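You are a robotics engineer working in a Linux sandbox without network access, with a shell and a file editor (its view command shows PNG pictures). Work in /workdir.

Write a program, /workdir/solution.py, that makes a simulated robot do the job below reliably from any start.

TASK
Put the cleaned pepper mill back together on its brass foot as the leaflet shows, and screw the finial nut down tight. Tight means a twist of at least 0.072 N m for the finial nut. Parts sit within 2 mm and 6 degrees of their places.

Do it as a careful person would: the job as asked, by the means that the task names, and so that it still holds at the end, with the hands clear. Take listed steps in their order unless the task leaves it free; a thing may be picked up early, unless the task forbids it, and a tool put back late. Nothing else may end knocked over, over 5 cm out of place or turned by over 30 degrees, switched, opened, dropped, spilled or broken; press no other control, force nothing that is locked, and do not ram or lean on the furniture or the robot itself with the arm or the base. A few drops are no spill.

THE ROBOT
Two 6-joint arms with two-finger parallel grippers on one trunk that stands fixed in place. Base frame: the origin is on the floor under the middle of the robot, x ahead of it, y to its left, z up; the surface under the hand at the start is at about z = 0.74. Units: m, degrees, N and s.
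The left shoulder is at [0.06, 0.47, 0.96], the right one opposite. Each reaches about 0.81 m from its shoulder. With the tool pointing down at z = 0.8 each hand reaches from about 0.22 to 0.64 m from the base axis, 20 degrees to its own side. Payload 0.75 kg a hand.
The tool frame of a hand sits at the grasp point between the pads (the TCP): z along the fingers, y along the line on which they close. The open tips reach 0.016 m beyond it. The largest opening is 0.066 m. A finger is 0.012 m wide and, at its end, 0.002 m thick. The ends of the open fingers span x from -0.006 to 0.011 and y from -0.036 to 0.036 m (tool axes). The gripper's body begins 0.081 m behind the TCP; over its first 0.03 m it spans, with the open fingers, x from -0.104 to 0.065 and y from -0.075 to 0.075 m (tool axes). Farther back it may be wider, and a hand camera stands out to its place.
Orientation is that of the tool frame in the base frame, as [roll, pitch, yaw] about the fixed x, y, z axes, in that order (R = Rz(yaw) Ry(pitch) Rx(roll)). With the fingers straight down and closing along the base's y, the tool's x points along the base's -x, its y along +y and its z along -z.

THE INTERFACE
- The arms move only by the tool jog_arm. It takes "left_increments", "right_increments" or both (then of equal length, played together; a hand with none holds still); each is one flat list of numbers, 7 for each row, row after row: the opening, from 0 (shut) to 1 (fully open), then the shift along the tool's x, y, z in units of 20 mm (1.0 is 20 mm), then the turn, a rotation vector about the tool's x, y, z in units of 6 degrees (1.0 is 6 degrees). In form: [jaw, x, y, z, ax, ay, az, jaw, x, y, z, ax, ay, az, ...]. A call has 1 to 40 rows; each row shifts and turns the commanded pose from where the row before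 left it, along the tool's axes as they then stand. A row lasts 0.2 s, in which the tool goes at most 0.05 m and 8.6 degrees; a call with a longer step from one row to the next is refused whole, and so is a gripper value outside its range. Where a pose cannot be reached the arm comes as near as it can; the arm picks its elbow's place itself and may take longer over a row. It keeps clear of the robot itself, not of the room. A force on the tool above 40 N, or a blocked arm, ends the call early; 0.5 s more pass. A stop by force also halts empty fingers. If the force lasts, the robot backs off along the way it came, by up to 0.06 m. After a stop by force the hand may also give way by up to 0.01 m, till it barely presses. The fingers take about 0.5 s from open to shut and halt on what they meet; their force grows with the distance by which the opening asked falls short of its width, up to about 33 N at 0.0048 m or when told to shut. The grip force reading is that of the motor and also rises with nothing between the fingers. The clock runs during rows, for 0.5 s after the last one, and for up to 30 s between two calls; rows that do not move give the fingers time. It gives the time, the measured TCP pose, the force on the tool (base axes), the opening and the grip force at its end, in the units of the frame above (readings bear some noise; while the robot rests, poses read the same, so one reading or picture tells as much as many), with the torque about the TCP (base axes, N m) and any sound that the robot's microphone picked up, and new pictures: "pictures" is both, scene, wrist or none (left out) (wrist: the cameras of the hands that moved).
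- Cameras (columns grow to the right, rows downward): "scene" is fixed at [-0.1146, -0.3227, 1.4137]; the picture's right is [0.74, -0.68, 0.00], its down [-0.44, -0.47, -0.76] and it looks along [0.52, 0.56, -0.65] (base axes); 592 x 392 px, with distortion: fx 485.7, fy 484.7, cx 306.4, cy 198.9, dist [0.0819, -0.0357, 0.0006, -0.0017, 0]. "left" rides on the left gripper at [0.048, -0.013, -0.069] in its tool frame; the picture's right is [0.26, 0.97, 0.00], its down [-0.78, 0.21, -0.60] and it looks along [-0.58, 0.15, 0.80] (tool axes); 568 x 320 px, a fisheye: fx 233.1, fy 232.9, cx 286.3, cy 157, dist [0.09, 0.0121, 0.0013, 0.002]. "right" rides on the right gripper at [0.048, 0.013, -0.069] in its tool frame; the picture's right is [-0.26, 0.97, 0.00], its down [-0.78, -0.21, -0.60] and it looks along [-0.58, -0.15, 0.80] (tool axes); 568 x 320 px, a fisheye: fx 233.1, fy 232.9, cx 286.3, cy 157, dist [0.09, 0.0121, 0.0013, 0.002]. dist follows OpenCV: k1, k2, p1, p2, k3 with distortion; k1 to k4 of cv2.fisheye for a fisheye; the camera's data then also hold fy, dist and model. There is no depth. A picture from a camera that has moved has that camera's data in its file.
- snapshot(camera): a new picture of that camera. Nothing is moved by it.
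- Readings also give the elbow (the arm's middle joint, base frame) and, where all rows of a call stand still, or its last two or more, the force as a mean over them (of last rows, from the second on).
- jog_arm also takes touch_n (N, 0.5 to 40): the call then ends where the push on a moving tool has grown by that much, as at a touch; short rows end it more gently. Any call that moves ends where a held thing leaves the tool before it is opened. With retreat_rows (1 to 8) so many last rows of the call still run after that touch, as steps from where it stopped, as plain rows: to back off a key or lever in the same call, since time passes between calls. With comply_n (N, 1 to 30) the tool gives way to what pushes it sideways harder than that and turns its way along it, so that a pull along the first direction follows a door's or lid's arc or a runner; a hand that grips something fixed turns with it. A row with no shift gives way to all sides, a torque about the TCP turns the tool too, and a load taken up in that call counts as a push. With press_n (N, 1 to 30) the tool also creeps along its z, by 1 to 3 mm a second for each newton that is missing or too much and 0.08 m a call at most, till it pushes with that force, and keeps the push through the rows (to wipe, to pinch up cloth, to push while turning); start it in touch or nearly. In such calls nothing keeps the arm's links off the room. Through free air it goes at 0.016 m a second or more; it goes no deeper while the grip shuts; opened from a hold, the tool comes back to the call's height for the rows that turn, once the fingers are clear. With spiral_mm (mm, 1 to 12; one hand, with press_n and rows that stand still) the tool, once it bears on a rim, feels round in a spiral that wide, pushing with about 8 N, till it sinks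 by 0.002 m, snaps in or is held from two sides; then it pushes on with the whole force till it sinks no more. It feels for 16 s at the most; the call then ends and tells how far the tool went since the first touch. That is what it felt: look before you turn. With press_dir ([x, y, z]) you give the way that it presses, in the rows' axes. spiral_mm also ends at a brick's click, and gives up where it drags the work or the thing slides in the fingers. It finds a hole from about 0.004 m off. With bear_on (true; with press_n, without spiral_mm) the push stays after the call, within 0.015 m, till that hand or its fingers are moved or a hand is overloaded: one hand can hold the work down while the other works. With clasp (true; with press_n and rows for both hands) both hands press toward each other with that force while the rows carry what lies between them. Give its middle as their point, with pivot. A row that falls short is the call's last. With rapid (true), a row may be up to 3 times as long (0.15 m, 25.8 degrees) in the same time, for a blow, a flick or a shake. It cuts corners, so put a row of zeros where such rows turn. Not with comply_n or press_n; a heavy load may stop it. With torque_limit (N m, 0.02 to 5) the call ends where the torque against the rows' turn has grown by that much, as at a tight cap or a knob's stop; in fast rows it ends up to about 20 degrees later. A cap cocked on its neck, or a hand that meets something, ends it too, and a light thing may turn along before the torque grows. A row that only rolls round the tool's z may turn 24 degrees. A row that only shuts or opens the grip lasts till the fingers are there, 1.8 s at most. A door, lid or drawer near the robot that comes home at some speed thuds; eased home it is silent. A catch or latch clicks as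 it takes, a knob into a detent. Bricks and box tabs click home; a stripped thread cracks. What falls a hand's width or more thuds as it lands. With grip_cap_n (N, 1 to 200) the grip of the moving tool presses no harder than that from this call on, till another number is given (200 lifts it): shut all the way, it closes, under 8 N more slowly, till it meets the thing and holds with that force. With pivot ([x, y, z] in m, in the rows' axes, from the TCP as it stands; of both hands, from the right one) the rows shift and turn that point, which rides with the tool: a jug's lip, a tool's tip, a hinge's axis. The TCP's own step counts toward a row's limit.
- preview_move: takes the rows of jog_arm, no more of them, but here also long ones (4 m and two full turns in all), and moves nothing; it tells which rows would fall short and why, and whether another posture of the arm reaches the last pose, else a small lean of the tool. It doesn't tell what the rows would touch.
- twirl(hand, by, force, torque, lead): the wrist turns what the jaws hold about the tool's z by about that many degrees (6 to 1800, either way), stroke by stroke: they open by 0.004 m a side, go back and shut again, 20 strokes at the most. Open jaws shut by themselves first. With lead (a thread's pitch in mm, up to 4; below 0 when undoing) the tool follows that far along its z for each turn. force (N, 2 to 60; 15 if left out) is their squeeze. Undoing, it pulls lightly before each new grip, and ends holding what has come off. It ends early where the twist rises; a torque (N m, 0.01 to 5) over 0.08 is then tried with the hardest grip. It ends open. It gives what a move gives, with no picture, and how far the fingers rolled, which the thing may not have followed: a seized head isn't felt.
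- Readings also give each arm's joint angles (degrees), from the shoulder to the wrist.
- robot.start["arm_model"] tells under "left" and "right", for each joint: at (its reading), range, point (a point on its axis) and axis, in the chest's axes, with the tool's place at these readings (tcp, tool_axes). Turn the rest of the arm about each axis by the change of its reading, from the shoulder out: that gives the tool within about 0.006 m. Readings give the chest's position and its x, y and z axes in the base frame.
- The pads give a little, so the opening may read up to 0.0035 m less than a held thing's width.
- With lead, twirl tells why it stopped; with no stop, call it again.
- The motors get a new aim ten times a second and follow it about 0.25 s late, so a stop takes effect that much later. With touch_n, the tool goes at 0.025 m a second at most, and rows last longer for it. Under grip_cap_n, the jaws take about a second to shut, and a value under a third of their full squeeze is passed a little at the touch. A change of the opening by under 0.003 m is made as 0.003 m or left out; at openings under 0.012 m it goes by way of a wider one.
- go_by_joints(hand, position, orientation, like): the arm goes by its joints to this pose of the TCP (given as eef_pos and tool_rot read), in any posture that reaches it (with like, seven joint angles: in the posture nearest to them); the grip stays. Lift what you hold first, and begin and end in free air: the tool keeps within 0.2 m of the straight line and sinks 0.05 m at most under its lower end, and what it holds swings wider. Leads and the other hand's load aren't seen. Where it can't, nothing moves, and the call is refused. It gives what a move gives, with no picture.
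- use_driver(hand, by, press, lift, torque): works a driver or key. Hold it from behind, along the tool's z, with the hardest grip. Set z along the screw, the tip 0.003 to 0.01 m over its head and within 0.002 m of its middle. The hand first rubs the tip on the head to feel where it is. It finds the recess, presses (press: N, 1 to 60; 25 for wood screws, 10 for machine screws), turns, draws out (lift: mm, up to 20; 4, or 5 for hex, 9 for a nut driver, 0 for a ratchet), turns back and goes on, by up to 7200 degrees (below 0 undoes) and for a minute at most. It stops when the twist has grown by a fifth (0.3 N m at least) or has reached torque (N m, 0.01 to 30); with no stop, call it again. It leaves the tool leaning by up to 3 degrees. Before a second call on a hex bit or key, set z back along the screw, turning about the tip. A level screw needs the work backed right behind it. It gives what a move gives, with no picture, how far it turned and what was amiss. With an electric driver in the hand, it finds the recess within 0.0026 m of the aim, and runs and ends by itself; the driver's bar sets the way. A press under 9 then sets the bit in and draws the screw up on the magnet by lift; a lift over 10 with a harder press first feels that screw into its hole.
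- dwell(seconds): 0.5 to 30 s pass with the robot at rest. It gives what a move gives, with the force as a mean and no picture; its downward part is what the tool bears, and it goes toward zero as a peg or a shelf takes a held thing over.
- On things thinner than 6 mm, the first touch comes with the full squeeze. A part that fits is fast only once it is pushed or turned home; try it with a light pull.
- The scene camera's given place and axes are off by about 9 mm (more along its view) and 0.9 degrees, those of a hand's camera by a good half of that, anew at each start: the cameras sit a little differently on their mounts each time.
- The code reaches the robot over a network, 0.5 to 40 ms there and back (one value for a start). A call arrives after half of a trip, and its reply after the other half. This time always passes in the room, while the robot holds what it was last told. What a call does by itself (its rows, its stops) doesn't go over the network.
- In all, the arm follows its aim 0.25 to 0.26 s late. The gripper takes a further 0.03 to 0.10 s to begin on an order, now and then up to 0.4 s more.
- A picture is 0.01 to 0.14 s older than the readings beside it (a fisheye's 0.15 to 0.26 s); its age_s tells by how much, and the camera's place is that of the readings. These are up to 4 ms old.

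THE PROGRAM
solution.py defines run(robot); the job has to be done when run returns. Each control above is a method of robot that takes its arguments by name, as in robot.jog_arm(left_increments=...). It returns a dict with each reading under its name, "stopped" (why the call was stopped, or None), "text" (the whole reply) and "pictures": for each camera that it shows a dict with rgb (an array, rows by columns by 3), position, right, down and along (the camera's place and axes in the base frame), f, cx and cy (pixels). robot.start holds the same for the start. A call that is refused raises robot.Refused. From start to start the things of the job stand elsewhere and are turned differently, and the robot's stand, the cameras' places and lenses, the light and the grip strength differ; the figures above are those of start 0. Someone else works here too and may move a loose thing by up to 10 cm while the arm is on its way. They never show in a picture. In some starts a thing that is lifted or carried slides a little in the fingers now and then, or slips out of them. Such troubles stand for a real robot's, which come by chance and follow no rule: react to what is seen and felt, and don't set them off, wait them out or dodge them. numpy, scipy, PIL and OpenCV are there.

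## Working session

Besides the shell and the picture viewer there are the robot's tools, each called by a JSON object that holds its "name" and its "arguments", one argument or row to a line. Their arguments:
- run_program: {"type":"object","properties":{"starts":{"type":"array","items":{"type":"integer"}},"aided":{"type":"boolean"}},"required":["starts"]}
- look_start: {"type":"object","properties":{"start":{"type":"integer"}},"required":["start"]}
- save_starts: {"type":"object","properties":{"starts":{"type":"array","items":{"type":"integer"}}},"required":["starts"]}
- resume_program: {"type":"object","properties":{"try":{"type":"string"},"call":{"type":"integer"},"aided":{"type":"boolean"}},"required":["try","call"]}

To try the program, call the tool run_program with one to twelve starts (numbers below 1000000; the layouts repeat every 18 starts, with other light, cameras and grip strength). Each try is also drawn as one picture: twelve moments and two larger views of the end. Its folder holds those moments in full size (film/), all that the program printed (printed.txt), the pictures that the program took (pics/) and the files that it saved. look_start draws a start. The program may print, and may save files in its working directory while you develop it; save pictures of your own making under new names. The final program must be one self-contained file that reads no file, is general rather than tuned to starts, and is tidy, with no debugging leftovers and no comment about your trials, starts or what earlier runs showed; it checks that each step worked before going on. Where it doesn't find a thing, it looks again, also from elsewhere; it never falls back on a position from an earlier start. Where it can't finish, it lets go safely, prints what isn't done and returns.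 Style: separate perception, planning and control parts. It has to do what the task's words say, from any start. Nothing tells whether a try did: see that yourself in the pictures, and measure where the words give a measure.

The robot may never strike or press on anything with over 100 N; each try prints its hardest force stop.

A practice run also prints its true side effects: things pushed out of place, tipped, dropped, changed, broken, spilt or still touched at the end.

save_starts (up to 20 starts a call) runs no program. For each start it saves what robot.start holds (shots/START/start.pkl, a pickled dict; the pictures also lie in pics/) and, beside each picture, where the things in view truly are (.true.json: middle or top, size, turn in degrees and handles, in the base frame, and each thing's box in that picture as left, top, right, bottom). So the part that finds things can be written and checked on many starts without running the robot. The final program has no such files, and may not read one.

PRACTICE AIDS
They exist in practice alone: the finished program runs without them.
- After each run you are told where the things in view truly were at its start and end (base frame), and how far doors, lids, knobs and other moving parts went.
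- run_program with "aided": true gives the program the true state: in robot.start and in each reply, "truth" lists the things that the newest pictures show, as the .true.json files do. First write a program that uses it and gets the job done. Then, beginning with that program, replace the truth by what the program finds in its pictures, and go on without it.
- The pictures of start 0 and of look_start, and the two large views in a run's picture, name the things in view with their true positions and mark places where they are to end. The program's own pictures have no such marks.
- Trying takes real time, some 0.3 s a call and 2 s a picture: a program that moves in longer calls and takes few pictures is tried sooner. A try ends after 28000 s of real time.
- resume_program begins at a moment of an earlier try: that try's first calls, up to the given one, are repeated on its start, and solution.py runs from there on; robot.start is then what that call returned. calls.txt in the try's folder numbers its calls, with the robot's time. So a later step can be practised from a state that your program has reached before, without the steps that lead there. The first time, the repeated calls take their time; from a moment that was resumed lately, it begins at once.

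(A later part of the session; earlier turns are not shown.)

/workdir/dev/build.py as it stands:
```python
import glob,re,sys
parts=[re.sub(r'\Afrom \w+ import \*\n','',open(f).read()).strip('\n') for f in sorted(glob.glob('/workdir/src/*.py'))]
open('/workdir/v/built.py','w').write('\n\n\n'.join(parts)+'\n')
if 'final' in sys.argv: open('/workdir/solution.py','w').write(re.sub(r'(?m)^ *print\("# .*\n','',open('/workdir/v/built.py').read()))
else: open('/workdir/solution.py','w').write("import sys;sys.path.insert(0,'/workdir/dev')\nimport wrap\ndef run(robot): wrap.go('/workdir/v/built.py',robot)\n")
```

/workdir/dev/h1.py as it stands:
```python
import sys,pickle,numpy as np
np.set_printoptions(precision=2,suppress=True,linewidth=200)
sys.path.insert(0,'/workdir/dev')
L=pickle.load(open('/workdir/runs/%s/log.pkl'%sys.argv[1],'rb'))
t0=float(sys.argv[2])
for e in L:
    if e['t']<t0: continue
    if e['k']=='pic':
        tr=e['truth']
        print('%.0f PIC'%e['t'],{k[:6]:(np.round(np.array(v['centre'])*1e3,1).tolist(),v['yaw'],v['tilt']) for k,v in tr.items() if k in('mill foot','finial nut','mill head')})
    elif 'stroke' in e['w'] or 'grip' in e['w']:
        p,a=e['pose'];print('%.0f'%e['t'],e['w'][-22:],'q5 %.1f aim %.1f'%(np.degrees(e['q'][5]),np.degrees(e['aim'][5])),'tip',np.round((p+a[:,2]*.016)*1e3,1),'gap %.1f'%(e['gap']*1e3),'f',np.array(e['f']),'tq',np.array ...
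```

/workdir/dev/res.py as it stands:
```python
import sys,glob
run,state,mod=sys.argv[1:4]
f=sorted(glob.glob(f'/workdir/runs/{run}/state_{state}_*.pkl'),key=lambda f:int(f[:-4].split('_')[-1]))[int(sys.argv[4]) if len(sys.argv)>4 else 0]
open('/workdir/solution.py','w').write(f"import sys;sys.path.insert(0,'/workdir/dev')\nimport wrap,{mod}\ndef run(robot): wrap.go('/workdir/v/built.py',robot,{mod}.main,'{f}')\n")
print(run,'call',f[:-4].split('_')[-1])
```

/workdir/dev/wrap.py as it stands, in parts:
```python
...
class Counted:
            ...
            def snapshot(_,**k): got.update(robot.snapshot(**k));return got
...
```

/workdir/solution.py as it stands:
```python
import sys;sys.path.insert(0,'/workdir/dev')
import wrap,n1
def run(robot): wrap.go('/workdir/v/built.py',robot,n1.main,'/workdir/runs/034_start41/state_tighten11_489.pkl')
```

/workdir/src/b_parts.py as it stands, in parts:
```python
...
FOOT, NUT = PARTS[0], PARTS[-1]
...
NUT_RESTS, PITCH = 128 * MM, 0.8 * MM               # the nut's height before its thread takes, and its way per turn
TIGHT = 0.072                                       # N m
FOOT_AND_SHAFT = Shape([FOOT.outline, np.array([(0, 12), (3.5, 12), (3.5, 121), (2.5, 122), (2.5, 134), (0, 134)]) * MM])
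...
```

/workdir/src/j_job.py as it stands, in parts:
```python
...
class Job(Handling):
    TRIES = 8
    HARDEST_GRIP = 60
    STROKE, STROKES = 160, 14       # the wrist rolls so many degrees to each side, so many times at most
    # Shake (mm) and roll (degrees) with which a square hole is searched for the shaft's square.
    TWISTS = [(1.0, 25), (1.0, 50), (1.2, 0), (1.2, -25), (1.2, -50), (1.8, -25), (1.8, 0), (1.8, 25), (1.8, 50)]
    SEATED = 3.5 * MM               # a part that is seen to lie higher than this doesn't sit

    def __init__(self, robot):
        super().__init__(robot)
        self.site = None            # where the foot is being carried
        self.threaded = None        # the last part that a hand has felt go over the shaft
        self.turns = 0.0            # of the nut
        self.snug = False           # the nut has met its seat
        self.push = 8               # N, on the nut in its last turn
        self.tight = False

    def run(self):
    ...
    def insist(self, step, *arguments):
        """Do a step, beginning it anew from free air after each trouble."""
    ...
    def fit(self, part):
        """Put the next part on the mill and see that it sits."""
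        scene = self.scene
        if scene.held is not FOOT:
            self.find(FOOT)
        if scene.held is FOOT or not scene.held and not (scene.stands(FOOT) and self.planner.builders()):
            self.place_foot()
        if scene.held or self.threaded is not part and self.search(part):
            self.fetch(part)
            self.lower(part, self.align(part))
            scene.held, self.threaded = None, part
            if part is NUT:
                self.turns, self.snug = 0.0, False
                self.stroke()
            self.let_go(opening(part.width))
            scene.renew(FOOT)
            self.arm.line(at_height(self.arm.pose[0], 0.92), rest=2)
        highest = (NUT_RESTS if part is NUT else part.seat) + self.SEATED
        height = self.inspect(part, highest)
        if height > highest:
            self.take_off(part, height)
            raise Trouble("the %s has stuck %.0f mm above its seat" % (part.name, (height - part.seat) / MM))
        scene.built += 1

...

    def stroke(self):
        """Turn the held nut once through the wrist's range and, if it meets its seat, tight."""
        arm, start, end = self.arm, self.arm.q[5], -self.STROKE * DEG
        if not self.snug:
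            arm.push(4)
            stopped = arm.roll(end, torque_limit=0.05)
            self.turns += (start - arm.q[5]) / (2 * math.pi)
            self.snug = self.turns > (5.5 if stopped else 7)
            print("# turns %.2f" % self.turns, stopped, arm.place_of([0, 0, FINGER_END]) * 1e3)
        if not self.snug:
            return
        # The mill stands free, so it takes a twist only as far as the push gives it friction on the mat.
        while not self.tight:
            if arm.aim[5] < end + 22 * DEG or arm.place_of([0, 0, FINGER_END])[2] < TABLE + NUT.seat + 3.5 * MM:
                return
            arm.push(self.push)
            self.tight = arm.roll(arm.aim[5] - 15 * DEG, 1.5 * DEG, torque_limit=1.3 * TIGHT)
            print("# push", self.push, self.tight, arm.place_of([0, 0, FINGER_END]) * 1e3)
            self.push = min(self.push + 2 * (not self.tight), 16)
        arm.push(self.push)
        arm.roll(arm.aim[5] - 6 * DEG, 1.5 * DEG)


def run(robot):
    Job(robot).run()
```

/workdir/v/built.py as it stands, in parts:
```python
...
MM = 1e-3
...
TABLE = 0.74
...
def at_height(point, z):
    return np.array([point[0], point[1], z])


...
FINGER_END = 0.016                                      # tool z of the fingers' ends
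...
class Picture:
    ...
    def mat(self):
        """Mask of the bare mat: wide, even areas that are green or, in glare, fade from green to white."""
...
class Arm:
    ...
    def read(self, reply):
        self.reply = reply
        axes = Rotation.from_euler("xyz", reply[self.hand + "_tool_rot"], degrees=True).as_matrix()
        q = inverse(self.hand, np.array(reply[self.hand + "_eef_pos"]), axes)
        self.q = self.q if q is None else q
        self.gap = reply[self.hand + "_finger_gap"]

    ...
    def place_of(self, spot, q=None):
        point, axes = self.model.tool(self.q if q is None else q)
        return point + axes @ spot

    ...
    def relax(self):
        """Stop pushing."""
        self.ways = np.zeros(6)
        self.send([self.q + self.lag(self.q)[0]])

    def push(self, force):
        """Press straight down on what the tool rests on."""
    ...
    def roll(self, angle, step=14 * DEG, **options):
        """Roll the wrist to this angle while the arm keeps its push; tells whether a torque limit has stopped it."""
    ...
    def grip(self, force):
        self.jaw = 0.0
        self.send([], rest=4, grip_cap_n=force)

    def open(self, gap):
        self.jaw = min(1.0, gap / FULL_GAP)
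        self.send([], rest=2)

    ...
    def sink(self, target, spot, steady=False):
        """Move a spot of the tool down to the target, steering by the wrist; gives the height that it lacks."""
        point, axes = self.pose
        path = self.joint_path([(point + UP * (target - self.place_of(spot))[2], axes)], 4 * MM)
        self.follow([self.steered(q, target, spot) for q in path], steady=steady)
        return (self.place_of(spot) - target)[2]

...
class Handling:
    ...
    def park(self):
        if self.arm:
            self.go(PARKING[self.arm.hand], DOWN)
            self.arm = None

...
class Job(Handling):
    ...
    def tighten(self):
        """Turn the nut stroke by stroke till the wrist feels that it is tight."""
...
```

{"name": "resume_program", "arguments": {
  "try": "034_start41",
  "call": 489,
  "aided": true
}}

```text
start 41: the program ran to its end; ended at 936 s after 231 calls; force stops 0; side effects: pm head is still touched; pm knob is still touched; picture: runs/037_start41/film.png
truly, at the start (base frame, m): mill foot middle [0.563, -0.039, 0.807], turned 46.0 degrees; cone burr middle [0.435, 0.026, 0.749], turned 116.0 degrees; ring burr middle [0.48, 0.334, 0.747], turned 68.0 degrees; spring middle [0.492, 0.158, 0.748], turned 176.0 degrees; shaft guide middle [0.448, 0.264, 0.744], turned 70.0 degrees; tall barrel middle [0.561, 0.415, 0.764], turned 175.0 degrees; brass band middle [0.372, -0.08, 0.746], turned 94.0 degrees; short barrel middle [0.417, 0.098, 0.754], turned -79.0 degrees; drive plate middle [0.332, 0.079, 0.746], turned -112.0 degrees; mill head middle [0.513, 0.097, 0.756], turned -11.0 degrees; finial nut middle [0.519, 0.25, 0.75], turned -137.0 degrees; blue napkin middle [0.45,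 -0.361, 0.759], its own corners [[0.366, -0.363, 0.75], [0.444, -0.469, 0.742], [0.492, -0.262, 0.76], [0.42, -0.243, 0.743]], 21% lying open; pepper mill leaflet middle [0.731, 0.221, 0.873], turned -91.0 degrees
truly, at the end (base frame, m): mill foot middle [0.332, 0.197, 0.807], turned -49.0 degrees; tall barrel middle [0.332, 0.197, 0.776], turned 37.0 degrees; brass band middle [0.332, 0.198, 0.8], turned 65.0 degrees; short barrel middle [0.332, 0.198, 0.815], turned -150.0 degrees; mill head middle [0.333, 0.197, 0.847], turned -76.0 degrees; finial nut middle [0.332, 0.197, 0.873], turned -78.0 degrees; blue napkin middle [0.45, -0.361, 0.759], its own corners [[0.366, -0.363, 0.75], [0.444, -0.469, 0.742], [0.492, -0.262, 0.76], [0.42, -0.243, 0.743]], 21% lying open; pepper mill leaflet middle [0.731, 0.221, 0.873], turned -91.0 degrees
 149.8 lag 0.39 tq 0.15 f [-1.  1.  8.] z 868.4 gap 20.7 g 21 foot 6.0 0 rel 29.0
p2 q5 143.8 lag 0.42 tq 0.14 f [-1.  0.  8.] z 868.4 gap 20.7 g 21 foot 6.0 0 rel 22.0
p2 q5 137.8 lag 0.41 tq 0.15 f [-1.  0.  8.] z 868.4 gap 20.7 g 21 foot 5.0 0 rel 17.0
p2 q5 131.7 lag 0.30 tq 0.16 f [-1.  0.  8.] z 868.2 gap 20.7 g 21 foot 5.0 0 rel 11.0
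p2 q5 125.8 lag 0.38 tq 0.16 f [-1.  0.  7.] z 868.2 gap 20.7 g 22 foot 5.0 0 rel 5.0
p2 q5 120.0 lag 0.55 tq 0.18 f [ 0. -0.  8.] z 868.2 gap 20.7 g 21 foot 5.0 0 rel -1.0
p2 q5 114.0 lag 0.57 tq 0.18 f [ 0. -1.  8.] z 868.2 gap 20.6 g 21 foot 4.0 0 rel -6.0
p2 q5 108.0 lag 0.62 tq 0.14 f [-1.  0.  8.] z 868.2 gap 20.6 g 21 foot 2.0 0 rel -10.0
p2 q5 101.8 lag 0.43 tq 0.13 f [-1. -0.  8.] z 868.1 gap 20.6 g 21 foot -2.0 0 rel -12.0
p2 q5 95.8 lag 0.37 tq 0.15 f [-1.  1.  7.] z 868.1 gap 20.6 g 21 foot -8.0 0 rel -12.0
p2 q5 89.5 lag 0.09 tq 0.02 f [ 1. -1.  7.] z 868.1 gap 20.6 g 21 foot -14.0 0 rel -13.0
p2 q5 83.8 lag 0.43 tq 0.13 f [-2.  1.  8.] z 868.1 gap 20.6 g 21 foot -19.0 0 rel -13.0
p2 q5 77.6 lag 0.23 tq 0.15 f [-1.  0.  6.] z 868.1 gap 20.6 g 21 foot -25.0 0 rel -13.0
push 5 q5 77.5 lag -0.10 tq -0.04 f [ 2. -0. 12.] z 868.0 gap 20.6 g 21 foot -25.0 0 rel -14.0
p5 q5 74.4 lag 0.74 tq 0.22 f [-1. -0. 11.] z 868.0 gap 20.6 g 21 foot -27.0 0 rel -15.0
p5 q5 70.6 lag 1.00 tq 0.22 f [ 0. -1. 11.] z 867.9 gap 20.6 g 21 foot -28.0 0 rel -18.0
p5 q5 66.6 lag 0.97 tq 0.24 f [ 1. -1. 12.] z 867.9 gap 20.6 g 21 foot -31.0 0 rel -19.0
p5 q5 62.4 lag 0.77 tq 0.24 f [ 1. -1. 10.] z 867.9 gap 20.6 g 21 foot -35.0 0 rel -19.0
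push 8 q5 62.2 lag -0.20 tq 0.05 f [-1. -0. 14.] z 867.8 gap 20.6 g 22 foot -35.0 0 rel -19.0
p8 q5 58.6 lag 0.18 tq 0.16 f [-1. -0. 14.] z 867.3 gap 20.6 g 21 foot -37.0 0 rel -20.0
p8 q5 55.2 lag 0.79 tq 0.22 f [ 3. -4. 13.] z 866.5 gap 20.7 g 21 foot -38.0 0 rel -20.0
p8 q5 51.0 lag 0.59 tq 0.22 f [ 1. -3. 13.] z 866.0 gap 20.8 g 21 foot -41.0 0 rel -21.0
p8 q5 47.3 lag 0.93 tq 0.22 f [-1.  0. 11.] z 865.5 gap 20.8 g 21 foot -43.0 0 rel -21.0
push 11 q5 47.5 lag 0.20 tq 0.00 f [ 1. -2. 14.] z 864.1 gap 20.4 g 21 foot -44.0 0 rel -21.0
p11 q5 44.1 lag 0.73 tq 0.15 f [ 4. -5. 13.] z 862.5 gap 20.6 g 21 foot -44.0 0 rel -22.0
p11 q5 40.0 lag 0.63 tq 0.12 f [ 1. -2. 12.] z 862.4 gap 20.6 g 21 foot -46.0 0 rel -24.0
p11 q5 35.7 lag 0.40 tq 0.18 f [ 1. -2. 12.] z 862.4 gap 20.6 g 21 foot -47.0 0 rel -27.0
p11 q5 32.1 lag 0.74 tq 0.23 f [-1. -1. 12.] z 862.3 gap 20.6 g 21 foot -49.0 0 rel -28.0
calls 720
```

```bash
cd /workdir && cat > dev/n2.py <<'E'
import numpy as np,math,sys
def main(G,job):
    DEG=G['DEG'];Job=G['Job'];import wrap
    robot=job.arms['left'].robot
    P=G['print'];G['print']=lambda *a:None
    out=open('exp.txt','w')
    def state(tag):
        arm=job.arm
        r=robot.snapshot(camera=arm.hand);tr={t['name']:t for t in r['truth']}
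        n,ft=tr['finial nut'],tr['mill foot']
        print(tag,'q5 %.1f lag %.2f tq %.2f'%(arm.q[5]/DEG,(arm.q[5]-arm.aim[5])/DEG,arm.reply[arm.hand+'_ft_torque'][2]),'fz %.0f'%arm.reply[arm.hand+'_ft_force'][2],'z %.1f'%(arm.place_of([0,0,.016])[2]*1e3),'gap %.1f'%(arm.gap*1e3),'foot',ft['yaw'],ft['tilt'],ft['centre'][:2],'rel',(n['yaw']-ft['yaw']+180)%360-180,'head',(tr['mill head']['yaw']-ft['yaw']+180)%360-180,file=out,flush=True)
    def stroke():
        arm=job.arm;start=arm.q[5]
        if job.turns<6.2:
            arm.push(4)
            s=arm.roll(max(-160*DEG,start-(6.22-job.turns)*2*math.pi),torque_limit=0.05)
            job.turns+=(start-arm.q[5])/(2*math.pi)
            if s and job.turns>5.5: job.turns=6.3
            return
        state('gripped')
        for p,lim in ((4,.05),(5.5,.06),(5.5,.07),(5.5,.08),(5.5,.094)):
            arm.push(p);s=arm.roll(arm.aim[5]-10*DEG,1.5*DEG,torque_limit=lim);state('clean p%.1f lim %.3f %s'%(p,lim,s))
        arm.relax();arm.open(0.026)
        spot=np.array([0.7e-3,0,.016]);t=arm.place_of(spot)
        arm.sink(G['at_height'](t,0.859),spot);state('down')
        for lim in (.02,.035,.05,.065,.08,.1):
            arm.push(14);s=arm.roll(arm.aim[5]-8*DEG,1.5*DEG,torque_limit=lim);state('tips lim %.3f %s'%(lim,s))
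        arm.push(3);arm.grip(60);state('grip')
        for p,lim in ((14,.1),(14,.125),(14,.15),(14,.175),(14,.2),(14,.25),(20,.25),(20,.3),(20,.4)):
            arm.push(p);s=arm.roll(arm.aim[5]-12*DEG,1.5*DEG,torque_limit=lim);state('both p%d lim %.3f %s'%(p,lim,s))
        raise SystemExit
    Job.stroke=lambda s:stroke()
    try: job.tighten()
    except SystemExit: pass
E
python dev/res.py 034_start41 tighten11 n2
```

```text
034_start41 call 489
```

{"name": "resume_program", "arguments": {
  "try": "034_start41",
  "call": 489,
  "aided": true
}}

```text
start 41: the program ran to its end; ended at 907 s after 149 calls; force stops 0; side effects: pm head is still touched; pm knob is still touched; picture: runs/038_start41/film.png
truly, at the start (base frame, m): mill foot middle [0.563, -0.039, 0.807], turned 46.0 degrees; cone burr middle [0.435, 0.026, 0.749], turned 116.0 degrees; ring burr middle [0.48, 0.334, 0.747], turned 68.0 degrees; spring middle [0.492, 0.158, 0.748], turned 176.0 degrees; shaft guide middle [0.448, 0.264, 0.744], turned 70.0 degrees; tall barrel middle [0.561, 0.415, 0.764], turned 175.0 degrees; brass band middle [0.372, -0.08, 0.746], turned 94.0 degrees; short barrel middle [0.417, 0.098, 0.754], turned -79.0 degrees; drive plate middle [0.332, 0.079, 0.746], turned -112.0 degrees; mill head middle [0.513, 0.097, 0.756], turned -11.0 degrees; finial nut middle [0.519, 0.25, 0.75], turned -137.0 degrees; blue napkin middle [0.45, -0.361, 0.759], its own corners [[0.366, -0.363, 0.75], [0.444, -0.469, 0.742], [0.492, -0.262, 0.76], [0.42, -0.243, 0.743]], 21% lying open; pepper mill leaflet middle [0.731, 0.221, 0.873], turned -91.0 degrees
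truly, at the end (base frame, m): mill foot middle [0.338, 0.192, 0.807], turned -29.0 degrees; tall barrel middle [0.338, 0.192, 0.776], turned 57.0 degrees; brass band middle [0.338, 0.193, 0.8], turned 85.0 degrees; short barrel middle [0.338, 0.193, 0.815], turned -131.0 degrees; mill head middle [0.339, 0.191, 0.847], turned -56.0 degrees; finial nut middle [0.338, 0.191, 0.873], turned -69.0 degrees; blue napkin middle [0.45, -0.361, 0.759], its own corners [[0.366, -0.363, 0.75], [0.444, -0.469, 0.742], [0.492, -0.262, 0.76], [0.42, -0.243, 0.743]], 21% lying open; pepper mill leaflet middle [0.731, 0.221, 0.873], turned -91.0 degrees
  ! 814 tighten/roll ['stopped in row 3 (left hand): the torque grew by the amount asked; the commanded pose is now the measured one']
  ! 818 tighten/roll ['stopped in row 6 (left hand): the torque grew by the amount asked; the commanded pose is now the measured one']
  ! 822 tighten/roll ['stopped in row 5 (left hand): the torque grew by the amount asked; the commanded pose is now the measured one']
  ! 826 tighten/roll ['stopped in row 6 (left hand): the torque grew by the amount asked; the commanded pose is now the measured one']
  ! 842 tighten/roll ['stopped in row 5 (left hand): the torque grew by the amount asked; the commanded pose is now the measured one']
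  ! 846 tighten/roll ['stopped in row 4 (left hand): the torque grew by the amount asked; the commanded pose is now the measured one']
  ! 850 tighten/roll ['stopped in row 4 (left hand): the torque grew by the amount asked; the commanded pose is now the measured one']
  ! 866 tighten/roll ['stopped in row 8 (left hand): the torque grew by the amount asked; the commanded pose is now the measured one']
  ! 870 tighten/roll ['stopped in row 5 (left hand): the torque grew by the amount asked; the commanded pose is now the measured one']
  ! 874 tighten/roll ['stopped in row 5 (left hand): the torque grew by the amount asked; the commanded pose is now the measured one']
  ! 878 tighten/roll ['stopped in row 7 (left hand): the torque grew by the amount asked; the commanded pose is now the measured one']
calls 638
```

```bash
cd /workdir && cat runs/038_start41/exp.txt; python dev/res.py 034_start40 tighten11 n2
```

```text
gripped q5 161.1 lag 0.14 tq 0.10 fz 4 z 868.9 gap 20.7 foot -22.0 0 [0.338, 0.193] rel -6.0 head -27.0
clean p4.0 lim 0.050 True q5 159.7 lag 0.00 tq -0.19 fz 1 z 868.8 gap 20.7 foot -22.0 0 [0.338, 0.193] rel -7.0 head -27.0
clean p5.5 lim 0.060 True q5 153.7 lag 0.00 tq -0.22 fz 0 z 867.7 gap 20.8 foot -23.0 0 [0.338, 0.193] rel -8.0 head -26.0
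clean p5.5 lim 0.070 True q5 148.7 lag 0.00 tq -0.18 fz 1 z 866.7 gap 20.9 foot -23.0 0 [0.338, 0.193] rel -9.0 head -26.0
clean p5.5 lim 0.080 True q5 143.3 lag 0.00 tq -0.26 fz 1 z 865.7 gap 21.1 foot -24.0 0 [0.338, 0.193] rel -10.0 head -26.0
clean p5.5 lim 0.094 False q5 134.2 lag 0.82 tq 0.22 fz 12 z 863.6 gap 21.0 foot -25.0 0 [0.337, 0.193] rel -10.0 head -26.0
down q5 134.4 lag 0.19 tq -0.05 fz 10 z 861.2 gap 26.1 foot -25.0 0 [0.337, 0.193] rel -10.0 head -26.0
tips lim 0.020 False q5 127.4 lag 1.06 tq 0.21 fz 20 z 861.0 gap 26.7 foot -25.0 0 [0.337, 0.193] rel -10.0 head -26.0
tips lim 0.035 True q5 122.3 lag 0.00 tq -0.07 fz 2 z 861.0 gap 27.1 foot -25.0 0 [0.337, 0.193] rel -11.0 head -27.0
tips lim 0.050 True q5 118.6 lag 0.00 tq -0.15 fz 2 z 861.3 gap 26.7 foot -25.0 0 [0.337, 0.193] rel -11.0 head -27.0
tips lim 0.065 True q5 114.9 lag 0.00 tq -0.05 fz 2 z 861.1 gap 26.7 foot -25.0 0 [0.337, 0.193] rel -11.0 head -27.0
tips lim 0.080 False q5 107.6 lag 0.76 tq 0.17 fz 22 z 860.4 gap 28.1 foot -26.0 0 [0.337, 0.193] rel -10.0 head -26.0
tips lim 0.100 False q5 100.7 lag 1.11 tq 0.26 fz 21 z 860.4 gap 27.9 foot -26.0 0 [0.337, 0.193] rel -11.0 head -27.0
grip q5 100.7 lag -0.04 tq 0.01 fz 14 z 862.2 gap 19.2 foot -26.0 0 [0.338, 0.192] rel -11.0 head -27.0
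both p14 lim 0.100 True q5 92.6 lag 0.00 tq -0.05 fz 1 z 862.4 gap 18.7 foot -26.0 0 [0.338, 0.192] rel -13.0 head -27.0
both p14 lim 0.125 True q5 88.0 lag 0.00 tq -0.06 fz -0 z 862.1 gap 18.6 foot -27.0 0 [0.338, 0.192] rel -14.0 head -26.0
both p14 lim 0.150 True q5 83.4 lag 0.00 tq -0.12 fz 0 z 862.1 gap 18.5 foot -27.0 0 [0.338, 0.192] rel -18.0 head -26.0
both p14 lim 0.175 True q5 76.8 lag 0.00 tq -0.11 fz 1 z 861.9 gap 18.1 foot -27.0 0 [0.338, 0.192] rel -21.0 head -27.0
both p14 lim 0.200 False q5 66.1 lag 1.27 tq 0.30 fz 24 z 861.6 gap 18.0 foot -28.0 0 [0.338, 0.192] rel -31.0 head -26.0
both p14 lim 0.250 False q5 55.8 lag 1.73 tq 0.37 fz 22 z 861.4 gap 17.9 foot -28.0 0 [0.338, 0.192] rel -40.0 head -27.0
both p20 lim 0.250 False q5 45.1 lag 1.29 tq 0.23 fz 34 z 861.3 gap 16.5 foot -29.0 0 [0.338, 0.192] rel -41.0 head -26.0
both p20 lim 0.300 False q5 34.6 lag 1.43 tq 0.23 fz 32 z 861.1 gap 14.6 foot -29.0 0 [0.338, 0.192] rel -41.0 head -27.0
both p20 lim 0.400 False q5 23.8 lag 1.26 tq 0.29 fz 33 z 860.5 gap 11.4 foot -29.0 0 [0.338, 0.192] rel -40.0 head -27.0
034_start40 call 565
```

{"name": "resume_program", "arguments": {
  "try": "034_start40",
  "call": 565,
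  "aided": true
}}

```text
start 40: the program ran to its end; ended at 1019 s after 147 calls; force stops 0; side effects: pm head is still touched; pm knob is still touched; picture: runs/039_start40/film.png
truly, at the start (base frame, m): mill foot middle [0.372, 0.28, 0.807], turned 112.0 degrees; cone burr middle [0.451, 0.042, 0.749], turned -145.0 degrees; ring burr middle [0.526, -0.053, 0.747], turned -147.0 degrees; spring middle [0.293, 0.36, 0.748], turned -134.0 degrees; shaft guide middle [0.31, 0.027, 0.744], turned -146.0 degrees; tall barrel middle [0.409, 0.154, 0.764], turned 142.0 degrees; brass band middle [0.344, -0.124, 0.746], turned -64.0 degrees; short barrel middle [0.448, -0.066, 0.754], turned -113.0 degrees; drive plate middle [0.445, -0.204, 0.746], turned -100.0 degrees; mill head middle [0.508, 0.13, 0.756], turned 167.0 degrees; finial nut middle [0.27, 0.306, 0.75], turned -65.0 degrees; pepper mill leaflet middle [0.683, 0.14, 0.873], turned -90.0 degrees
truly, at the end (base frame, m): mill foot middle [0.37, 0.282, 0.807], turned 107.0 degrees; tall barrel middle [0.37, 0.282, 0.776], turned 150.0 degrees; brass band middle [0.37, 0.282, 0.8], turned -26.0 degrees; short barrel middle [0.37, 0.283, 0.815], turned -73.0 degrees; mill head middle [0.37, 0.283, 0.847], turned -175.0 degrees; finial nut middle [0.37, 0.282, 0.873], turned 38.0 degrees; blue napkin middle [0.4, -0.411, 0.759], its own corners [[0.316, -0.414, 0.75], [0.394, -0.519, 0.742], [0.442, -0.312, 0.76], [0.369, -0.293, 0.743]], 21% lying open; pepper mill leaflet middle [0.683, 0.14, 0.873], turned -90.0 degrees
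  ! 935 tighten/roll ['stopped in row 23 (left hand): the torque grew by the amount asked; the commanded pose is now the measured one']
  ! 952 tighten/roll ['stopped in row 3 (left hand): the torque grew by the amount asked; the commanded pose is now the measured one']
  ! 955 tighten/roll ['stopped in row 3 (left hand): the torque grew by the amount asked; the commanded pose is now the measured one']
  ! 957 tighten/roll ['stopped in row 3 (left hand): the torque grew by the amount asked; the commanded pose is now the measured one']
  ! 960 tighten/roll ['stopped in row 3 (left hand): the torque grew by the amount asked; the commanded pose is now the measured one']
  ! 971 tighten/roll ['stopped in row 3 (left hand): the torque grew by the amount asked; the commanded pose is now the measured one']
  ! 974 tighten/roll ['stopped in row 3 (left hand): the torque grew by the amount asked; the commanded pose is now the measured one']
  ! 976 tighten/roll ['stopped in row 3 (left hand): the torque grew by the amount asked; the commanded pose is now the measured one']
  ! 979 tighten/roll ['stopped in row 3 (left hand): the torque grew by the amount asked; the commanded pose is now the measured one']
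  ! 982 tighten/roll ['stopped in row 5 (left hand): the torque grew by the amount asked; the commanded pose is now the measured one']
  ! 986 tighten/roll ['stopped in row 7 (left hand): the torque grew by the amount asked; the commanded pose is now the measured one']
  ! 992 tighten/roll ['stopped in row 3 (left hand): the torque grew by the amount asked; the commanded pose is now the measured one']
  ! 995 tighten/roll ['stopped in row 3 (left hand): the torque grew by the amount asked; the commanded pose is now the measured one']
  ! 997 tighten/roll ['stopped in row 3 (left hand): the torque grew by the amount asked; the commanded pose is now the measured one']
  ! 1001 tighten/roll ['stopped in row 5 (left hand): the torque grew by the amount asked; the commanded pose is now the measured one']
  ! 1003 tighten/roll ['stopped in row 4 (left hand): the torque grew by the amount asked; the commanded pose is now the measured one']
  ! 1011 tighten/roll ['stopped in row 4 (left hand): the torque grew by the amount asked; the commanded pose is now the measured one']
  ! 1014 tighten/roll ['stopped in row 4 (left hand): the torque grew by the amount asked; the commanded pose is now the measured one']
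calls 712
```

```bash
cd /workdir && cat runs/039_start40/exp.txt; grep -i -c crack runs/039_start40/printed.txt
```

```text
gripped q5 156.6 lag -0.10 tq -0.09 fz 4 z 869.2 gap 21.0 foot 107.0 0 [0.37, 0.282] rel -33.0 head 79.0
clean p4.0 lim 0.050 True q5 153.8 lag 0.00 tq -0.04 fz 2 z 869.1 gap 21.0 foot 105.0 0 [0.37, 0.282] rel -34.0 head 79.0
clean p5.5 lim 0.060 True q5 152.5 lag 0.00 tq -0.23 fz 1 z 869.2 gap 21.0 foot 105.0 0 [0.37, 0.282] rel -35.0 head 79.0
clean p5.5 lim 0.070 True q5 151.8 lag 0.00 tq -0.20 fz 1 z 869.1 gap 21.0 foot 105.0 0 [0.37, 0.282] rel -35.0 head 79.0
clean p5.5 lim 0.080 True q5 151.3 lag 0.00 tq -0.14 fz 1 z 869.0 gap 21.0 foot 106.0 0 [0.37, 0.282] rel -35.0 head 79.0
clean p5.5 lim 0.094 False q5 142.2 lag 0.93 tq 0.26 fz 13 z 868.2 gap 20.8 foot 106.0 0 [0.37, 0.282] rel -35.0 head 79.0
down q5 142.8 lag 0.55 tq 0.03 fz 10 z 861.0 gap 25.8 foot 106.0 0 [0.37, 0.282] rel -35.0 head 79.0
tips lim 0.020 True q5 142.0 lag 0.00 tq -0.14 fz 2 z 860.9 gap 26.0 foot 106.0 0 [0.37, 0.282] rel -35.0 head 79.0
tips lim 0.035 True q5 141.1 lag 0.00 tq -0.18 fz 2 z 860.9 gap 26.2 foot 106.0 0 [0.37, 0.282] rel -35.0 head 79.0
tips lim 0.050 True q5 140.7 lag 0.00 tq -0.18 fz 3 z 860.9 gap 26.2 foot 106.0 0 [0.37, 0.282] rel -35.0 head 79.0
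tips lim 0.065 True q5 140.0 lag 0.00 tq -0.13 fz 2 z 860.8 gap 26.2 foot 106.0 0 [0.37, 0.282] rel -35.0 head 79.0
tips lim 0.080 True q5 136.0 lag 0.00 tq -0.07 fz 2 z 860.7 gap 26.2 foot 106.0 0 [0.37, 0.282] rel -35.0 head 79.0
tips lim 0.100 True q5 130.0 lag 0.00 tq -0.14 fz 2 z 860.9 gap 26.5 foot 106.0 0 [0.37, 0.282] rel -36.0 head 78.0
grip q5 130.3 lag 0.30 tq 0.17 fz 13 z 862.0 gap 19.9 foot 106.0 0 [0.37, 0.282] rel -36.0 head 78.0
both p14 lim 0.100 True q5 128.8 lag 0.00 tq -0.20 fz 1 z 861.8 gap 19.9 foot 106.0 0 [0.37, 0.282] rel -37.0 head 79.0
both p14 lim 0.125 True q5 127.2 lag 0.00 tq -0.24 fz 1 z 861.8 gap 19.9 foot 106.0 0 [0.37, 0.282] rel -39.0 head 79.0
both p14 lim 0.150 True q5 126.4 lag 0.00 tq -0.25 fz 1 z 861.8 gap 19.9 foot 107.0 0 [0.37, 0.282] rel -41.0 head 78.0
both p14 lim 0.175 True q5 122.5 lag 0.00 tq -0.18 fz 1 z 861.8 gap 19.9 foot 107.0 0 [0.37, 0.282] rel -44.0 head 78.0
both p14 lim 0.200 True q5 121.1 lag 0.00 tq -0.20 fz 1 z 861.8 gap 19.9 foot 107.0 0 [0.37, 0.282] rel -45.0 head 79.0
both p14 lim 0.250 False q5 110.5 lag 1.41 tq 0.47 fz 24 z 861.7 gap 19.9 foot 107.0 0 [0.37, 0.282] rel -56.0 head 78.0
both p20 lim 0.250 True q5 109.1 lag 0.00 tq -0.18 fz 1 z 861.8 gap 19.9 foot 107.0 0 [0.37, 0.282] rel -57.0 head 78.0
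both p20 lim 0.300 True q5 106.6 lag 0.00 tq -0.13 fz 1 z 862.0 gap 19.9 foot 107.0 0 [0.37, 0.282] rel -59.0 head 79.0
both p20 lim 0.400 False q5 96.2 lag 1.64 tq 0.51 fz 29 z 861.9 gap 19.9 foot 107.0 0 [0.37, 0.282] rel -69.0 head 78.0
0
```

```bash
cd /workdir && for d in runs/02[1-9]* runs/03[0-4]*; do f=$d/trace.txt; [ -f $f ] && echo $d $(grep -E "turns .* True" $f | awk '{for(i=1;i<=NF;i++) if($i=="turns") printf "%s ",$(i+1)}') "| pushes" $(grep -c "# push" $f); done | grep -v "^runs/[0-9_a-z]* | pushes 0"; head -5 runs/034_start41/calls.txt | cut -c1-300
```

```text
runs/024_start1 6.08 | pushes 1
runs/024_start5 6.62 | pushes 1
runs/024_start7 6.06 | pushes 3
runs/024_start8 6.08 | pushes 1
runs/029_start6 6.13 6.23 | pushes 1
runs/032_start28 6.08 | pushes 2
runs/032_start29 6.08 | pushes 1
runs/032_start30 6.09 | pushes 1
runs/032_start31 6.27 6.74 6.97 7.11 8.01 8.35 8.47 | pushes 2
runs/032_start33 6.20 6.30 | pushes 1
runs/032_start35 6.07 6.24 | pushes 2
runs/034_start31 6.27 | pushes 4
runs/034_start32 6.11 | pushes 3
runs/034_start36 6.09 | pushes 1
runs/034_start37 6.08 | pushes 1
runs/034_start38 6.31 | pushes 3
runs/034_start39 6.11 | pushes 4
runs/034_start40 6.16 | pushes 1
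runs/034_start41 6.90 | pushes 9
1 1.1 s go_by_joints
2 3.1 s jog_arm
3 3.9 s go_by_joints
4 6.5 s jog_arm
5 9.1 s jog_arm
```

```bash
cd /workdir && cp -r src bak/src_034 && cd dev && python - <<'E'
import re
f='/workdir/src/j_job.py';s=open(f).read()
a=s.index('    def stroke(self):');b=s.index('def run(robot)')
s=s[:a]+'''    def stroke(self):
        """Run the held nut down through the wrist's range, or till it meets its seat."""
        arm, start = self.arm, self.arm.q[5]
        arm.push(4)
        stopped = arm.roll(max(-self.STROKE * DEG, start - (NUT_TURNS - self.turns) * 2 * math.pi), torque_limit=0.05)
        self.turns += (start - arm.q[5]) / (2 * math.pi)
        self.snug = self.turns > NUT_TURNS - (0.75 if stopped else 0.05)
        print("# turns %.2f" % self.turns, stopped, arm.place_of([0, 0, FINGER_END]) * 1e3)

    def draw_tight(self, spot):
        """Turn the held nut tight on its seat; tells whether the wrist has felt the twist that is asked for.

        The mill stands free and takes a twist only as far as a push gives it friction on the mat. A hard push would
        slide the fingers down the nut, so for the last turn their tips bear on the head.
        """
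        arm = self.arm

        def twist(push, degrees, limit):
            arm.push(push)
            return arm.roll(arm.aim[5] - degrees * DEG, 1.5 * DEG, torque_limit=limit)

        felt = twist(5.5, 20, 1.1 * TIGHT)
        print("# clean", felt, arm.q[5] / DEG, arm.place_of([0, 0, FINGER_END]) * 1e3)
        arm.relax()
        arm.open(NUT.width + 5 * MM)
        arm.sink(at_height(arm.place_of(spot), TABLE + NUT.seat - NUT.grip[2] - 4 * MM), spot)
        arm.push(3)
        arm.grip(self.HARDEST_GRIP)
        felt |= twist(13, 30, TIGHT + self.TIP_DRAG)
        print("# bearing", felt, arm.reply["stopped"] is not None, arm.q[5] / DEG, arm.gap * 1e3)
        twist(13, 15, 3 * TIGHT + self.TIP_DRAG)
        print("# extra", arm.reply["stopped"] is not None, arm.q[5] / DEG, arm.gap * 1e3)
        return felt


'''+s[b:]
s=s.replace('''            self.stroke()
            place = arm.place_of(spot)''','''            if self.snug:
                self.tight = self.draw_tight(spot)
            else:
                self.stroke()
            place = arm.place_of(spot)''')
s=s.replace('''        self.push = 8               # N, on the nut in its last turn
''','')
s=s.replace('''    SEATED = 3.5''','''    TIP_DRAG = 0.1                  # N m, the most that the fingertips take up as they rub on the head
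    SEATED = 3.5''')
open(f,'w').write(s)
f='/workdir/src/b_parts.py';s=open(f).read()
s=s.replace('''TIGHT = 0.072''','''NUT_TURNS = (NUT_RESTS - NUT.seat) / PITCH
TIGHT = 0.072''')
open(f,'w').write(s)
E
cat > n3.py <<'E'
import numpy as np,math,sys
def main(G,job):
    Job=G['Job'];robot=job.arms['left'].robot
    def state(tag):
        r=robot.snapshot(camera=job.arm.hand);tr={t['name']:t for t in r['truth']}
        n,ft=tr['finial nut'],tr['mill foot']
        print(tag,'foot',ft['yaw'],ft['tilt'],ft['centre'][:2],'rel',(n['yaw']-ft['yaw']+180)%360-180,flush=True)
    d=Job.draw_tight
    def dt(s,spot):
        state('before g%.0f'%s.arm.reply[s.arm.hand+'_grip_force']);r=d(s,spot);state('after %s'%r);return r
    Job.draw_tight=dt
    P=G['print'];G['print']=lambda *a:P(*[str(x).replace('#','') for x in a]) if 'turns' not in a[0] else None
    job.insist(job.tighten)
    for i in range(REPEAT):
        job.tight=False;job.insist(job.tighten)
    job.park()
REPEAT=3
E
cd .. && python dev/build.py && python dev/res.py 034_start40 tighten11 n3
```

```text
034_start40 call 565
```

{"name": "resume_program", "arguments": {
  "try": "034_start40",
  "call": 565,
  "aided": true
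}}

```text
start 40: the program ran to its end; ended at 1128 s after 198 calls; force stops 0; side effects: none; picture: runs/040_start40/film.png
truly, at the start (base frame, m): mill foot middle [0.372, 0.28, 0.807], turned 112.0 degrees; cone burr middle [0.451, 0.042, 0.749], turned -145.0 degrees; ring burr middle [0.526, -0.053, 0.747], turned -147.0 degrees; spring middle [0.293, 0.36, 0.748], turned -134.0 degrees; shaft guide middle [0.31, 0.027, 0.744], turned -146.0 degrees; tall barrel middle [0.409, 0.154, 0.764], turned 142.0 degrees; brass band middle [0.344, -0.124, 0.746], turned -64.0 degrees; short barrel middle [0.448, -0.066, 0.754], turned -113.0 degrees; drive plate middle [0.445, -0.204, 0.746], turned -100.0 degrees; mill head middle [0.508, 0.13, 0.756], turned 167.0 degrees; finial nut middle [0.27, 0.306, 0.75], turned -65.0 degrees; pepper mill leaflet middle [0.683, 0.14, 0.873], turned -90.0 degrees
truly, at the end (base frame, m): mill foot middle [0.371, 0.281, 0.807], turned 106.0 degrees; tall barrel middle [0.371, 0.281, 0.776], turned 149.0 degrees; brass band middle [0.371, 0.281, 0.8], turned -27.0 degrees; short barrel middle [0.371, 0.281, 0.815], turned -73.0 degrees; mill head middle [0.371, 0.281, 0.847], turned -176.0 degrees; finial nut middle [0.371, 0.281, 0.873], turned 20.0 degrees; blue napkin middle [0.4, -0.411, 0.759], its own corners [[0.316, -0.414, 0.75], [0.394, -0.519, 0.742], [0.442, -0.312, 0.76], [0.369, -0.293, 0.743]], 21% lying open; folded orange t-shirt middle [0.362, 0.815, 0.771], turned -89.0 degrees; folded orange t-shirt middle [0.365, 0.819, 0.75], turned -91.0 degrees
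d): the torque grew by the amount asked; the commanded pose is now the measured one']
before g33 foot 110.0 0 [0.371, 0.282] rel -31.0
  ! 968 tighten/draw_tight/twist/roll ['stopped in row 9 (left hand): the torque grew by the amount asked; the commanded pose is now the measured one']
968  clean True 146.27096377158153 [368.7 276.2 868.8]
  ! 976 tighten/draw_tight/twist/roll ['stopped in row 4 (left hand): the torque grew by the amount asked; the commanded pose is now the measured one']
976  bearing True True 145.60117923302693 19.900000000000002
983  extra False 132.18657421326768 19.900000000000002
after True foot 110.0 0 [0.371, 0.282] rel -44.0
994  rise finial nut -1.0 0.72
before g33 foot 110.0 0 [0.371, 0.282] rel -44.0
  ! 1010 tighten/draw_tight/twist/roll ['stopped in row 3 (left hand): the torque grew by the amount asked; the commanded pose is now the measured one']
1010  clean True 156.000183977927 [368.9 276.5 869.6]
  ! 1019 tighten/draw_tight/twist/roll ['stopped in row 4 (left hand): the torque grew by the amount asked; the commanded pose is now the measured one']
1019  bearing True True 156.34243840369678 20.400000000000002
1024  extra False 142.81553659785092 20.400000000000002
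after True foot 109.0 0 [0.371, 0.281] rel -59.0
1035  rise finial nut -0.8 0.67
before g33 foot 109.0 0 [0.371, 0.281] rel -59.0
  ! 1054 tighten/draw_tight/twist/roll ['stopped in row 5 (left hand): the torque grew by the amount asked; the commanded pose is now the measured one']
1054  clean True 152.44707764649633 [369.2 276.4 867.8]
  ! 1064 tighten/draw_tight/twist/roll ['stopped in row 4 (left hand): the torque grew by the amount asked; the commanded pose is now the measured one']
1064  bearing True True 150.24481744285714 19.900000000000002
1069  extra False 136.69777877762235 19.900000000000002
after True foot 108.0 0 [0.371, 0.281] rel -71.0
1080  rise finial nut -0.8 0.72
before g33 foot 109.0 0 [0.371, 0.281] rel -72.0
  ! 1097 tighten/draw_tight/twist/roll ['stopped in row 4 (left hand): the torque grew by the amount asked; the commanded pose is now the measured one']
1097  clean True 153.21527975736558 [369.4 275.8 869.4]
  ! 1106 tighten/draw_tight/twist/roll ['stopped in row 3 (left hand): the torque grew by the amount asked; the commanded pose is now the measured one']
1106  bearing True True 152.83314155016924 20.8
1112  extra False 139.54207955323113 20.8
after True foot 106.0 0 [0.371, 0.281] rel -86.0
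1123  rise finial nut -0.8 0.68
calls 763
```

```bash
cd /workdir && grep -v "torque grew" runs/040_start40/printed.txt | cut -c1-150; python dev/res.py 034_start41 tighten11 n3
```

```text
before g33 foot 110.0 0 [0.371, 0.282] rel -31.0
968  clean True 146.27096377158153 [368.7 276.2 868.8]
976  bearing True True 145.60117923302693 19.900000000000002
983  extra False 132.18657421326768 19.900000000000002
after True foot 110.0 0 [0.371, 0.282] rel -44.0
994  rise finial nut -1.0 0.72
before g33 foot 110.0 0 [0.371, 0.282] rel -44.0
1010  clean True 156.000183977927 [368.9 276.5 869.6]
1019  bearing True True 156.34243840369678 20.400000000000002
1024  extra False 142.81553659785092 20.400000000000002
after True foot 109.0 0 [0.371, 0.281] rel -59.0
1035  rise finial nut -0.8 0.67
before g33 foot 109.0 0 [0.371, 0.281] rel -59.0
1054  clean True 152.44707764649633 [369.2 276.4 867.8]
1064  bearing True True 150.24481744285714 19.900000000000002
1069  extra False 136.69777877762235 19.900000000000002
after True foot 108.0 0 [0.371, 0.281] rel -71.0
1080  rise finial nut -0.8 0.72
before g33 foot 109.0 0 [0.371, 0.281] rel -72.0
1097  clean True 153.21527975736558 [369.4 275.8 869.4]
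1106  bearing True True 152.83314155016924 20.8
1112  extra False 139.54207955323113 20.8
after True foot 106.0 0 [0.371, 0.281] rel -86.0
1123  rise finial nut -0.8 0.68
calls 763
034_start41 call 489
```

{"name": "resume_program", "arguments": {
  "try": "034_start41",
  "call": 489,
  "aided": true
}}

```text
start 41: the program ran to its end; ended at 1026 s after 211 calls; force stops 0; side effects: none; picture: runs/041_start41/film.png
truly, at the start (base frame, m): mill foot middle [0.563, -0.039, 0.807], turned 46.0 degrees; cone burr middle [0.435, 0.026, 0.749], turned 116.0 degrees; ring burr middle [0.48, 0.334, 0.747], turned 68.0 degrees; spring middle [0.492, 0.158, 0.748], turned 176.0 degrees; shaft guide middle [0.448, 0.264, 0.744], turned 70.0 degrees; tall barrel middle [0.561, 0.415, 0.764], turned 175.0 degrees; brass band middle [0.372, -0.08, 0.746], turned 94.0 degrees; short barrel middle [0.417, 0.098, 0.754], turned -79.0 degrees; drive plate middle [0.332, 0.079, 0.746], turned -112.0 degrees; mill head middle [0.513, 0.097, 0.756], turned -11.0 degrees; finial nut middle [0.519, 0.25, 0.75], turned -137.0 degrees; blue napkin middle [0.45, -0.361, 0.759], its own corners [[0.366, -0.363, 0.75], [0.444, -0.469, 0.742], [0.492, -0.262, 0.76], [0.42, -0.243, 0.743]], 21% lying open; pepper mill leaflet middle [0.731, 0.221, 0.873], turned -91.0 degrees
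truly, at the end (base frame, m): mill foot middle [0.335, 0.192, 0.807], turned -73.0 degrees; tall barrel middle [0.335, 0.192, 0.776], turned 12.0 degrees; brass band middle [0.335, 0.193, 0.8], turned 41.0 degrees; short barrel middle [0.335, 0.193, 0.815], turned -175.0 degrees; mill head middle [0.335, 0.192, 0.847], turned -100.0 degrees; finial nut middle [0.335, 0.192, 0.873], turned -159.0 degrees; blue napkin middle [0.45, -0.361, 0.759], its own corners [[0.366, -0.363, 0.75], [0.444, -0.469, 0.742], [0.492, -0.262, 0.76], [0.42, -0.243, 0.743]], 21% lying open
before g21 foot -28.0 0 [0.338, 0.192] rel -5.0
  ! 810 tighten/draw_tight/twist/roll ['stopped in row 4 (left hand): the torque grew by the amount asked; the commanded pose is now the measured one']
810  clean True 157.49455134108152 [336.3 196.6 868.7]
825  bearing True False 128.65840476281895 20.1
830  extra False 114.83911466256728 20.1
after True foot -30.0 0 [0.338, 0.192] rel -45.0
840  rise finial nut -0.5 0.70
before g21 foot -30.0 0 [0.338, 0.192] rel -45.0
  ! 859 tighten/draw_tight/twist/roll ['stopped in row 8 (left hand): the torque grew by the amount asked; the commanded pose is now the measured one']
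859  clean True 151.95010650140063 [335.3 197.6 868.1]
  ! 871 tighten/draw_tight/twist/roll ['stopped in row 10 (left hand): the torque grew by the amount asked; the commanded pose is now the measured one']
871  bearing True True 140.59621145863275 20.400000000000002
878  extra False 126.94581607461203 20.400000000000002
after True foot -40.0 0 [0.336, 0.191] rel -56.0
889  rise finial nut -0.3 0.71
before g21 foot -40.0 0 [0.336, 0.191] rel -56.0
910  clean False 141.84433413362984 [333.9 195.4 868.1]
927  bearing False False 112.84002737581952 20.2
932  extra False 98.35680541085739 20.2
after False foot -53.0 0 [0.336, 0.192] rel -71.0
before g21 foot -53.0 0 [0.336, 0.192] rel -71.0
949  clean False 142.64825555041546 [334.  196.5 868.1]
  ! 959 tighten/draw_tight/twist/roll ['stopped in row 6 (left hand): the torque grew by the amount asked; the commanded pose is now the measured one']
959  bearing True True 136.47042584284645 20.2
964  extra False 123.12381429368445 20.2
after True foot -60.0 0 [0.335, 0.192] rel -77.0
975  rise finial nut -0.2 0.76
before g21 foot -60.0 0 [0.335, 0.192] rel -77.0
  ! 992 tighten/draw_tight/twist/roll ['stopped in row 3 (left hand): the torque grew by the amount asked; the commanded pose is now the measured one']
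992  clean True 158.73045618728625 [333.1 195.8 870. ]
  ! 1003 tighten/draw_tight/twist/roll ['stopped in row 10 (left hand): the torque grew by the amount asked; the commanded pose is now the measured one']
1003  bearing True True 148.52935075789247 20.2
1010  extra False 135.26956182693348 20.2
after True foot -73.0 0 [0.335, 0.192] rel -86.0
1020  rise finial nut -0.1 0.74
calls 700
```

```bash
cd /workdir && grep -v "torque grew" runs/041_start41/printed.txt | cut -c1-150
```

```text
before g21 foot -28.0 0 [0.338, 0.192] rel -5.0
810  clean True 157.49455134108152 [336.3 196.6 868.7]
825  bearing True False 128.65840476281895 20.1
830  extra False 114.83911466256728 20.1
after True foot -30.0 0 [0.338, 0.192] rel -45.0
840  rise finial nut -0.5 0.70
before g21 foot -30.0 0 [0.338, 0.192] rel -45.0
859  clean True 151.95010650140063 [335.3 197.6 868.1]
871  bearing True True 140.59621145863275 20.400000000000002
878  extra False 126.94581607461203 20.400000000000002
after True foot -40.0 0 [0.336, 0.191] rel -56.0
889  rise finial nut -0.3 0.71
before g21 foot -40.0 0 [0.336, 0.191] rel -56.0
910  clean False 141.84433413362984 [333.9 195.4 868.1]
927  bearing False False 112.84002737581952 20.2
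932  extra False 98.35680541085739 20.2
after False foot -53.0 0 [0.336, 0.192] rel -71.0
before g21 foot -53.0 0 [0.336, 0.192] rel -71.0
949  clean False 142.64825555041546 [334.  196.5 868.1]
959  bearing True True 136.47042584284645 20.2
964  extra False 123.12381429368445 20.2
after True foot -60.0 0 [0.335, 0.192] rel -77.0
975  rise finial nut -0.2 0.76
before g21 foot -60.0 0 [0.335, 0.192] rel -77.0
992  clean True 158.73045618728625 [333.1 195.8 870. ]
1003  bearing True True 148.52935075789247 20.2
1010  extra False 135.26956182693348 20.2
after True foot -73.0 0 [0.335, 0.192] rel -86.0
1020  rise finial nut -0.1 0.74
calls 700
```

```bash
cd /workdir && for r in 040_start40 041_start41; do python dev/h1.py $r 0 | grep -E "roll" | cut -c1-170; done; cat runs/041_start41/film/*.txt 2>/dev/null | head
```

```text
821 tighten/stroke/roll q5 -159.9 aim -160.0 tip [368.7 276.9 873.4] gap 20.6 f [-2.3  1.4  8.2] tq [-0.32 -0.03  0.11]
845 tighten/stroke/roll q5 -159.4 aim -160.0 tip [369.7 277.  872.4] gap 20.4 f [-0.3  0.4  6.9] tq [-0.11  0.04  0.2 ]
872 tighten/stroke/roll q5 -159.4 aim -160.0 tip [369.7 276.8 870.1] gap 21.0 f [-1.7  2.1  6.7] tq [-0.35 -0.1   0.19]
901 tighten/stroke/roll q5 -159.8 aim -160.0 tip [369.5 276.6 869.2] gap 21.0 f [ 0.4 -0.6  8. ] tq [-0.07 -0.04  0.11]
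925 tighten/stroke/roll q5 -159.5 aim -160.0 tip [369.5 277.1 869.5] gap 20.8 f [0.1 1.1 6.7] tq [-0.31 -0.04  0.22]
949 tighten/stroke/roll q5 -147.9 aim -147.9 tip [369.4 277.2 870.1] gap 20.4 f [-0.1  0.7  0.1] tq [ 0.    0.03 -0.17]
673 tighten/stroke/roll q5 -159.8 aim -160.0 tip [339.1 193.7 873.5] gap 20.7 f [ 3.7 -5.1 10.5] tq [0.14 0.11 0.1 ]
697 tighten/stroke/roll q5 -159.7 aim -160.0 tip [338.6 193.9 872.3] gap 20.8 f [ 0.7 -2.5  9.3] tq [0.15 0.11 0.12]
722 tighten/stroke/roll q5 -159.6 aim -160.0 tip [337.3 194.4 870.5] gap 20.8 f [ 1.6 -0.5  9.1] tq [0.13 0.03 0.18]
746 tighten/stroke/roll q5 -159.7 aim -160.0 tip [336.8 194.6 869.2] gap 20.8 f [ 3.  -4.4 10.4] tq [0.14 0.1  0.12]
770 tighten/stroke/roll q5 -159.5 aim -160.0 tip [336.8 194.9 869.7] gap 21.0 f [ 0.9 -1.6  8.6] tq [0.12 0.04 0.12]
794 tighten/stroke/roll q5 -159.8 aim -160.0 tip [336.6 196.  867.5] gap 20.9 f [-2.1  1.   5.3] tq [ 0.03 -0.11  0.12]
```

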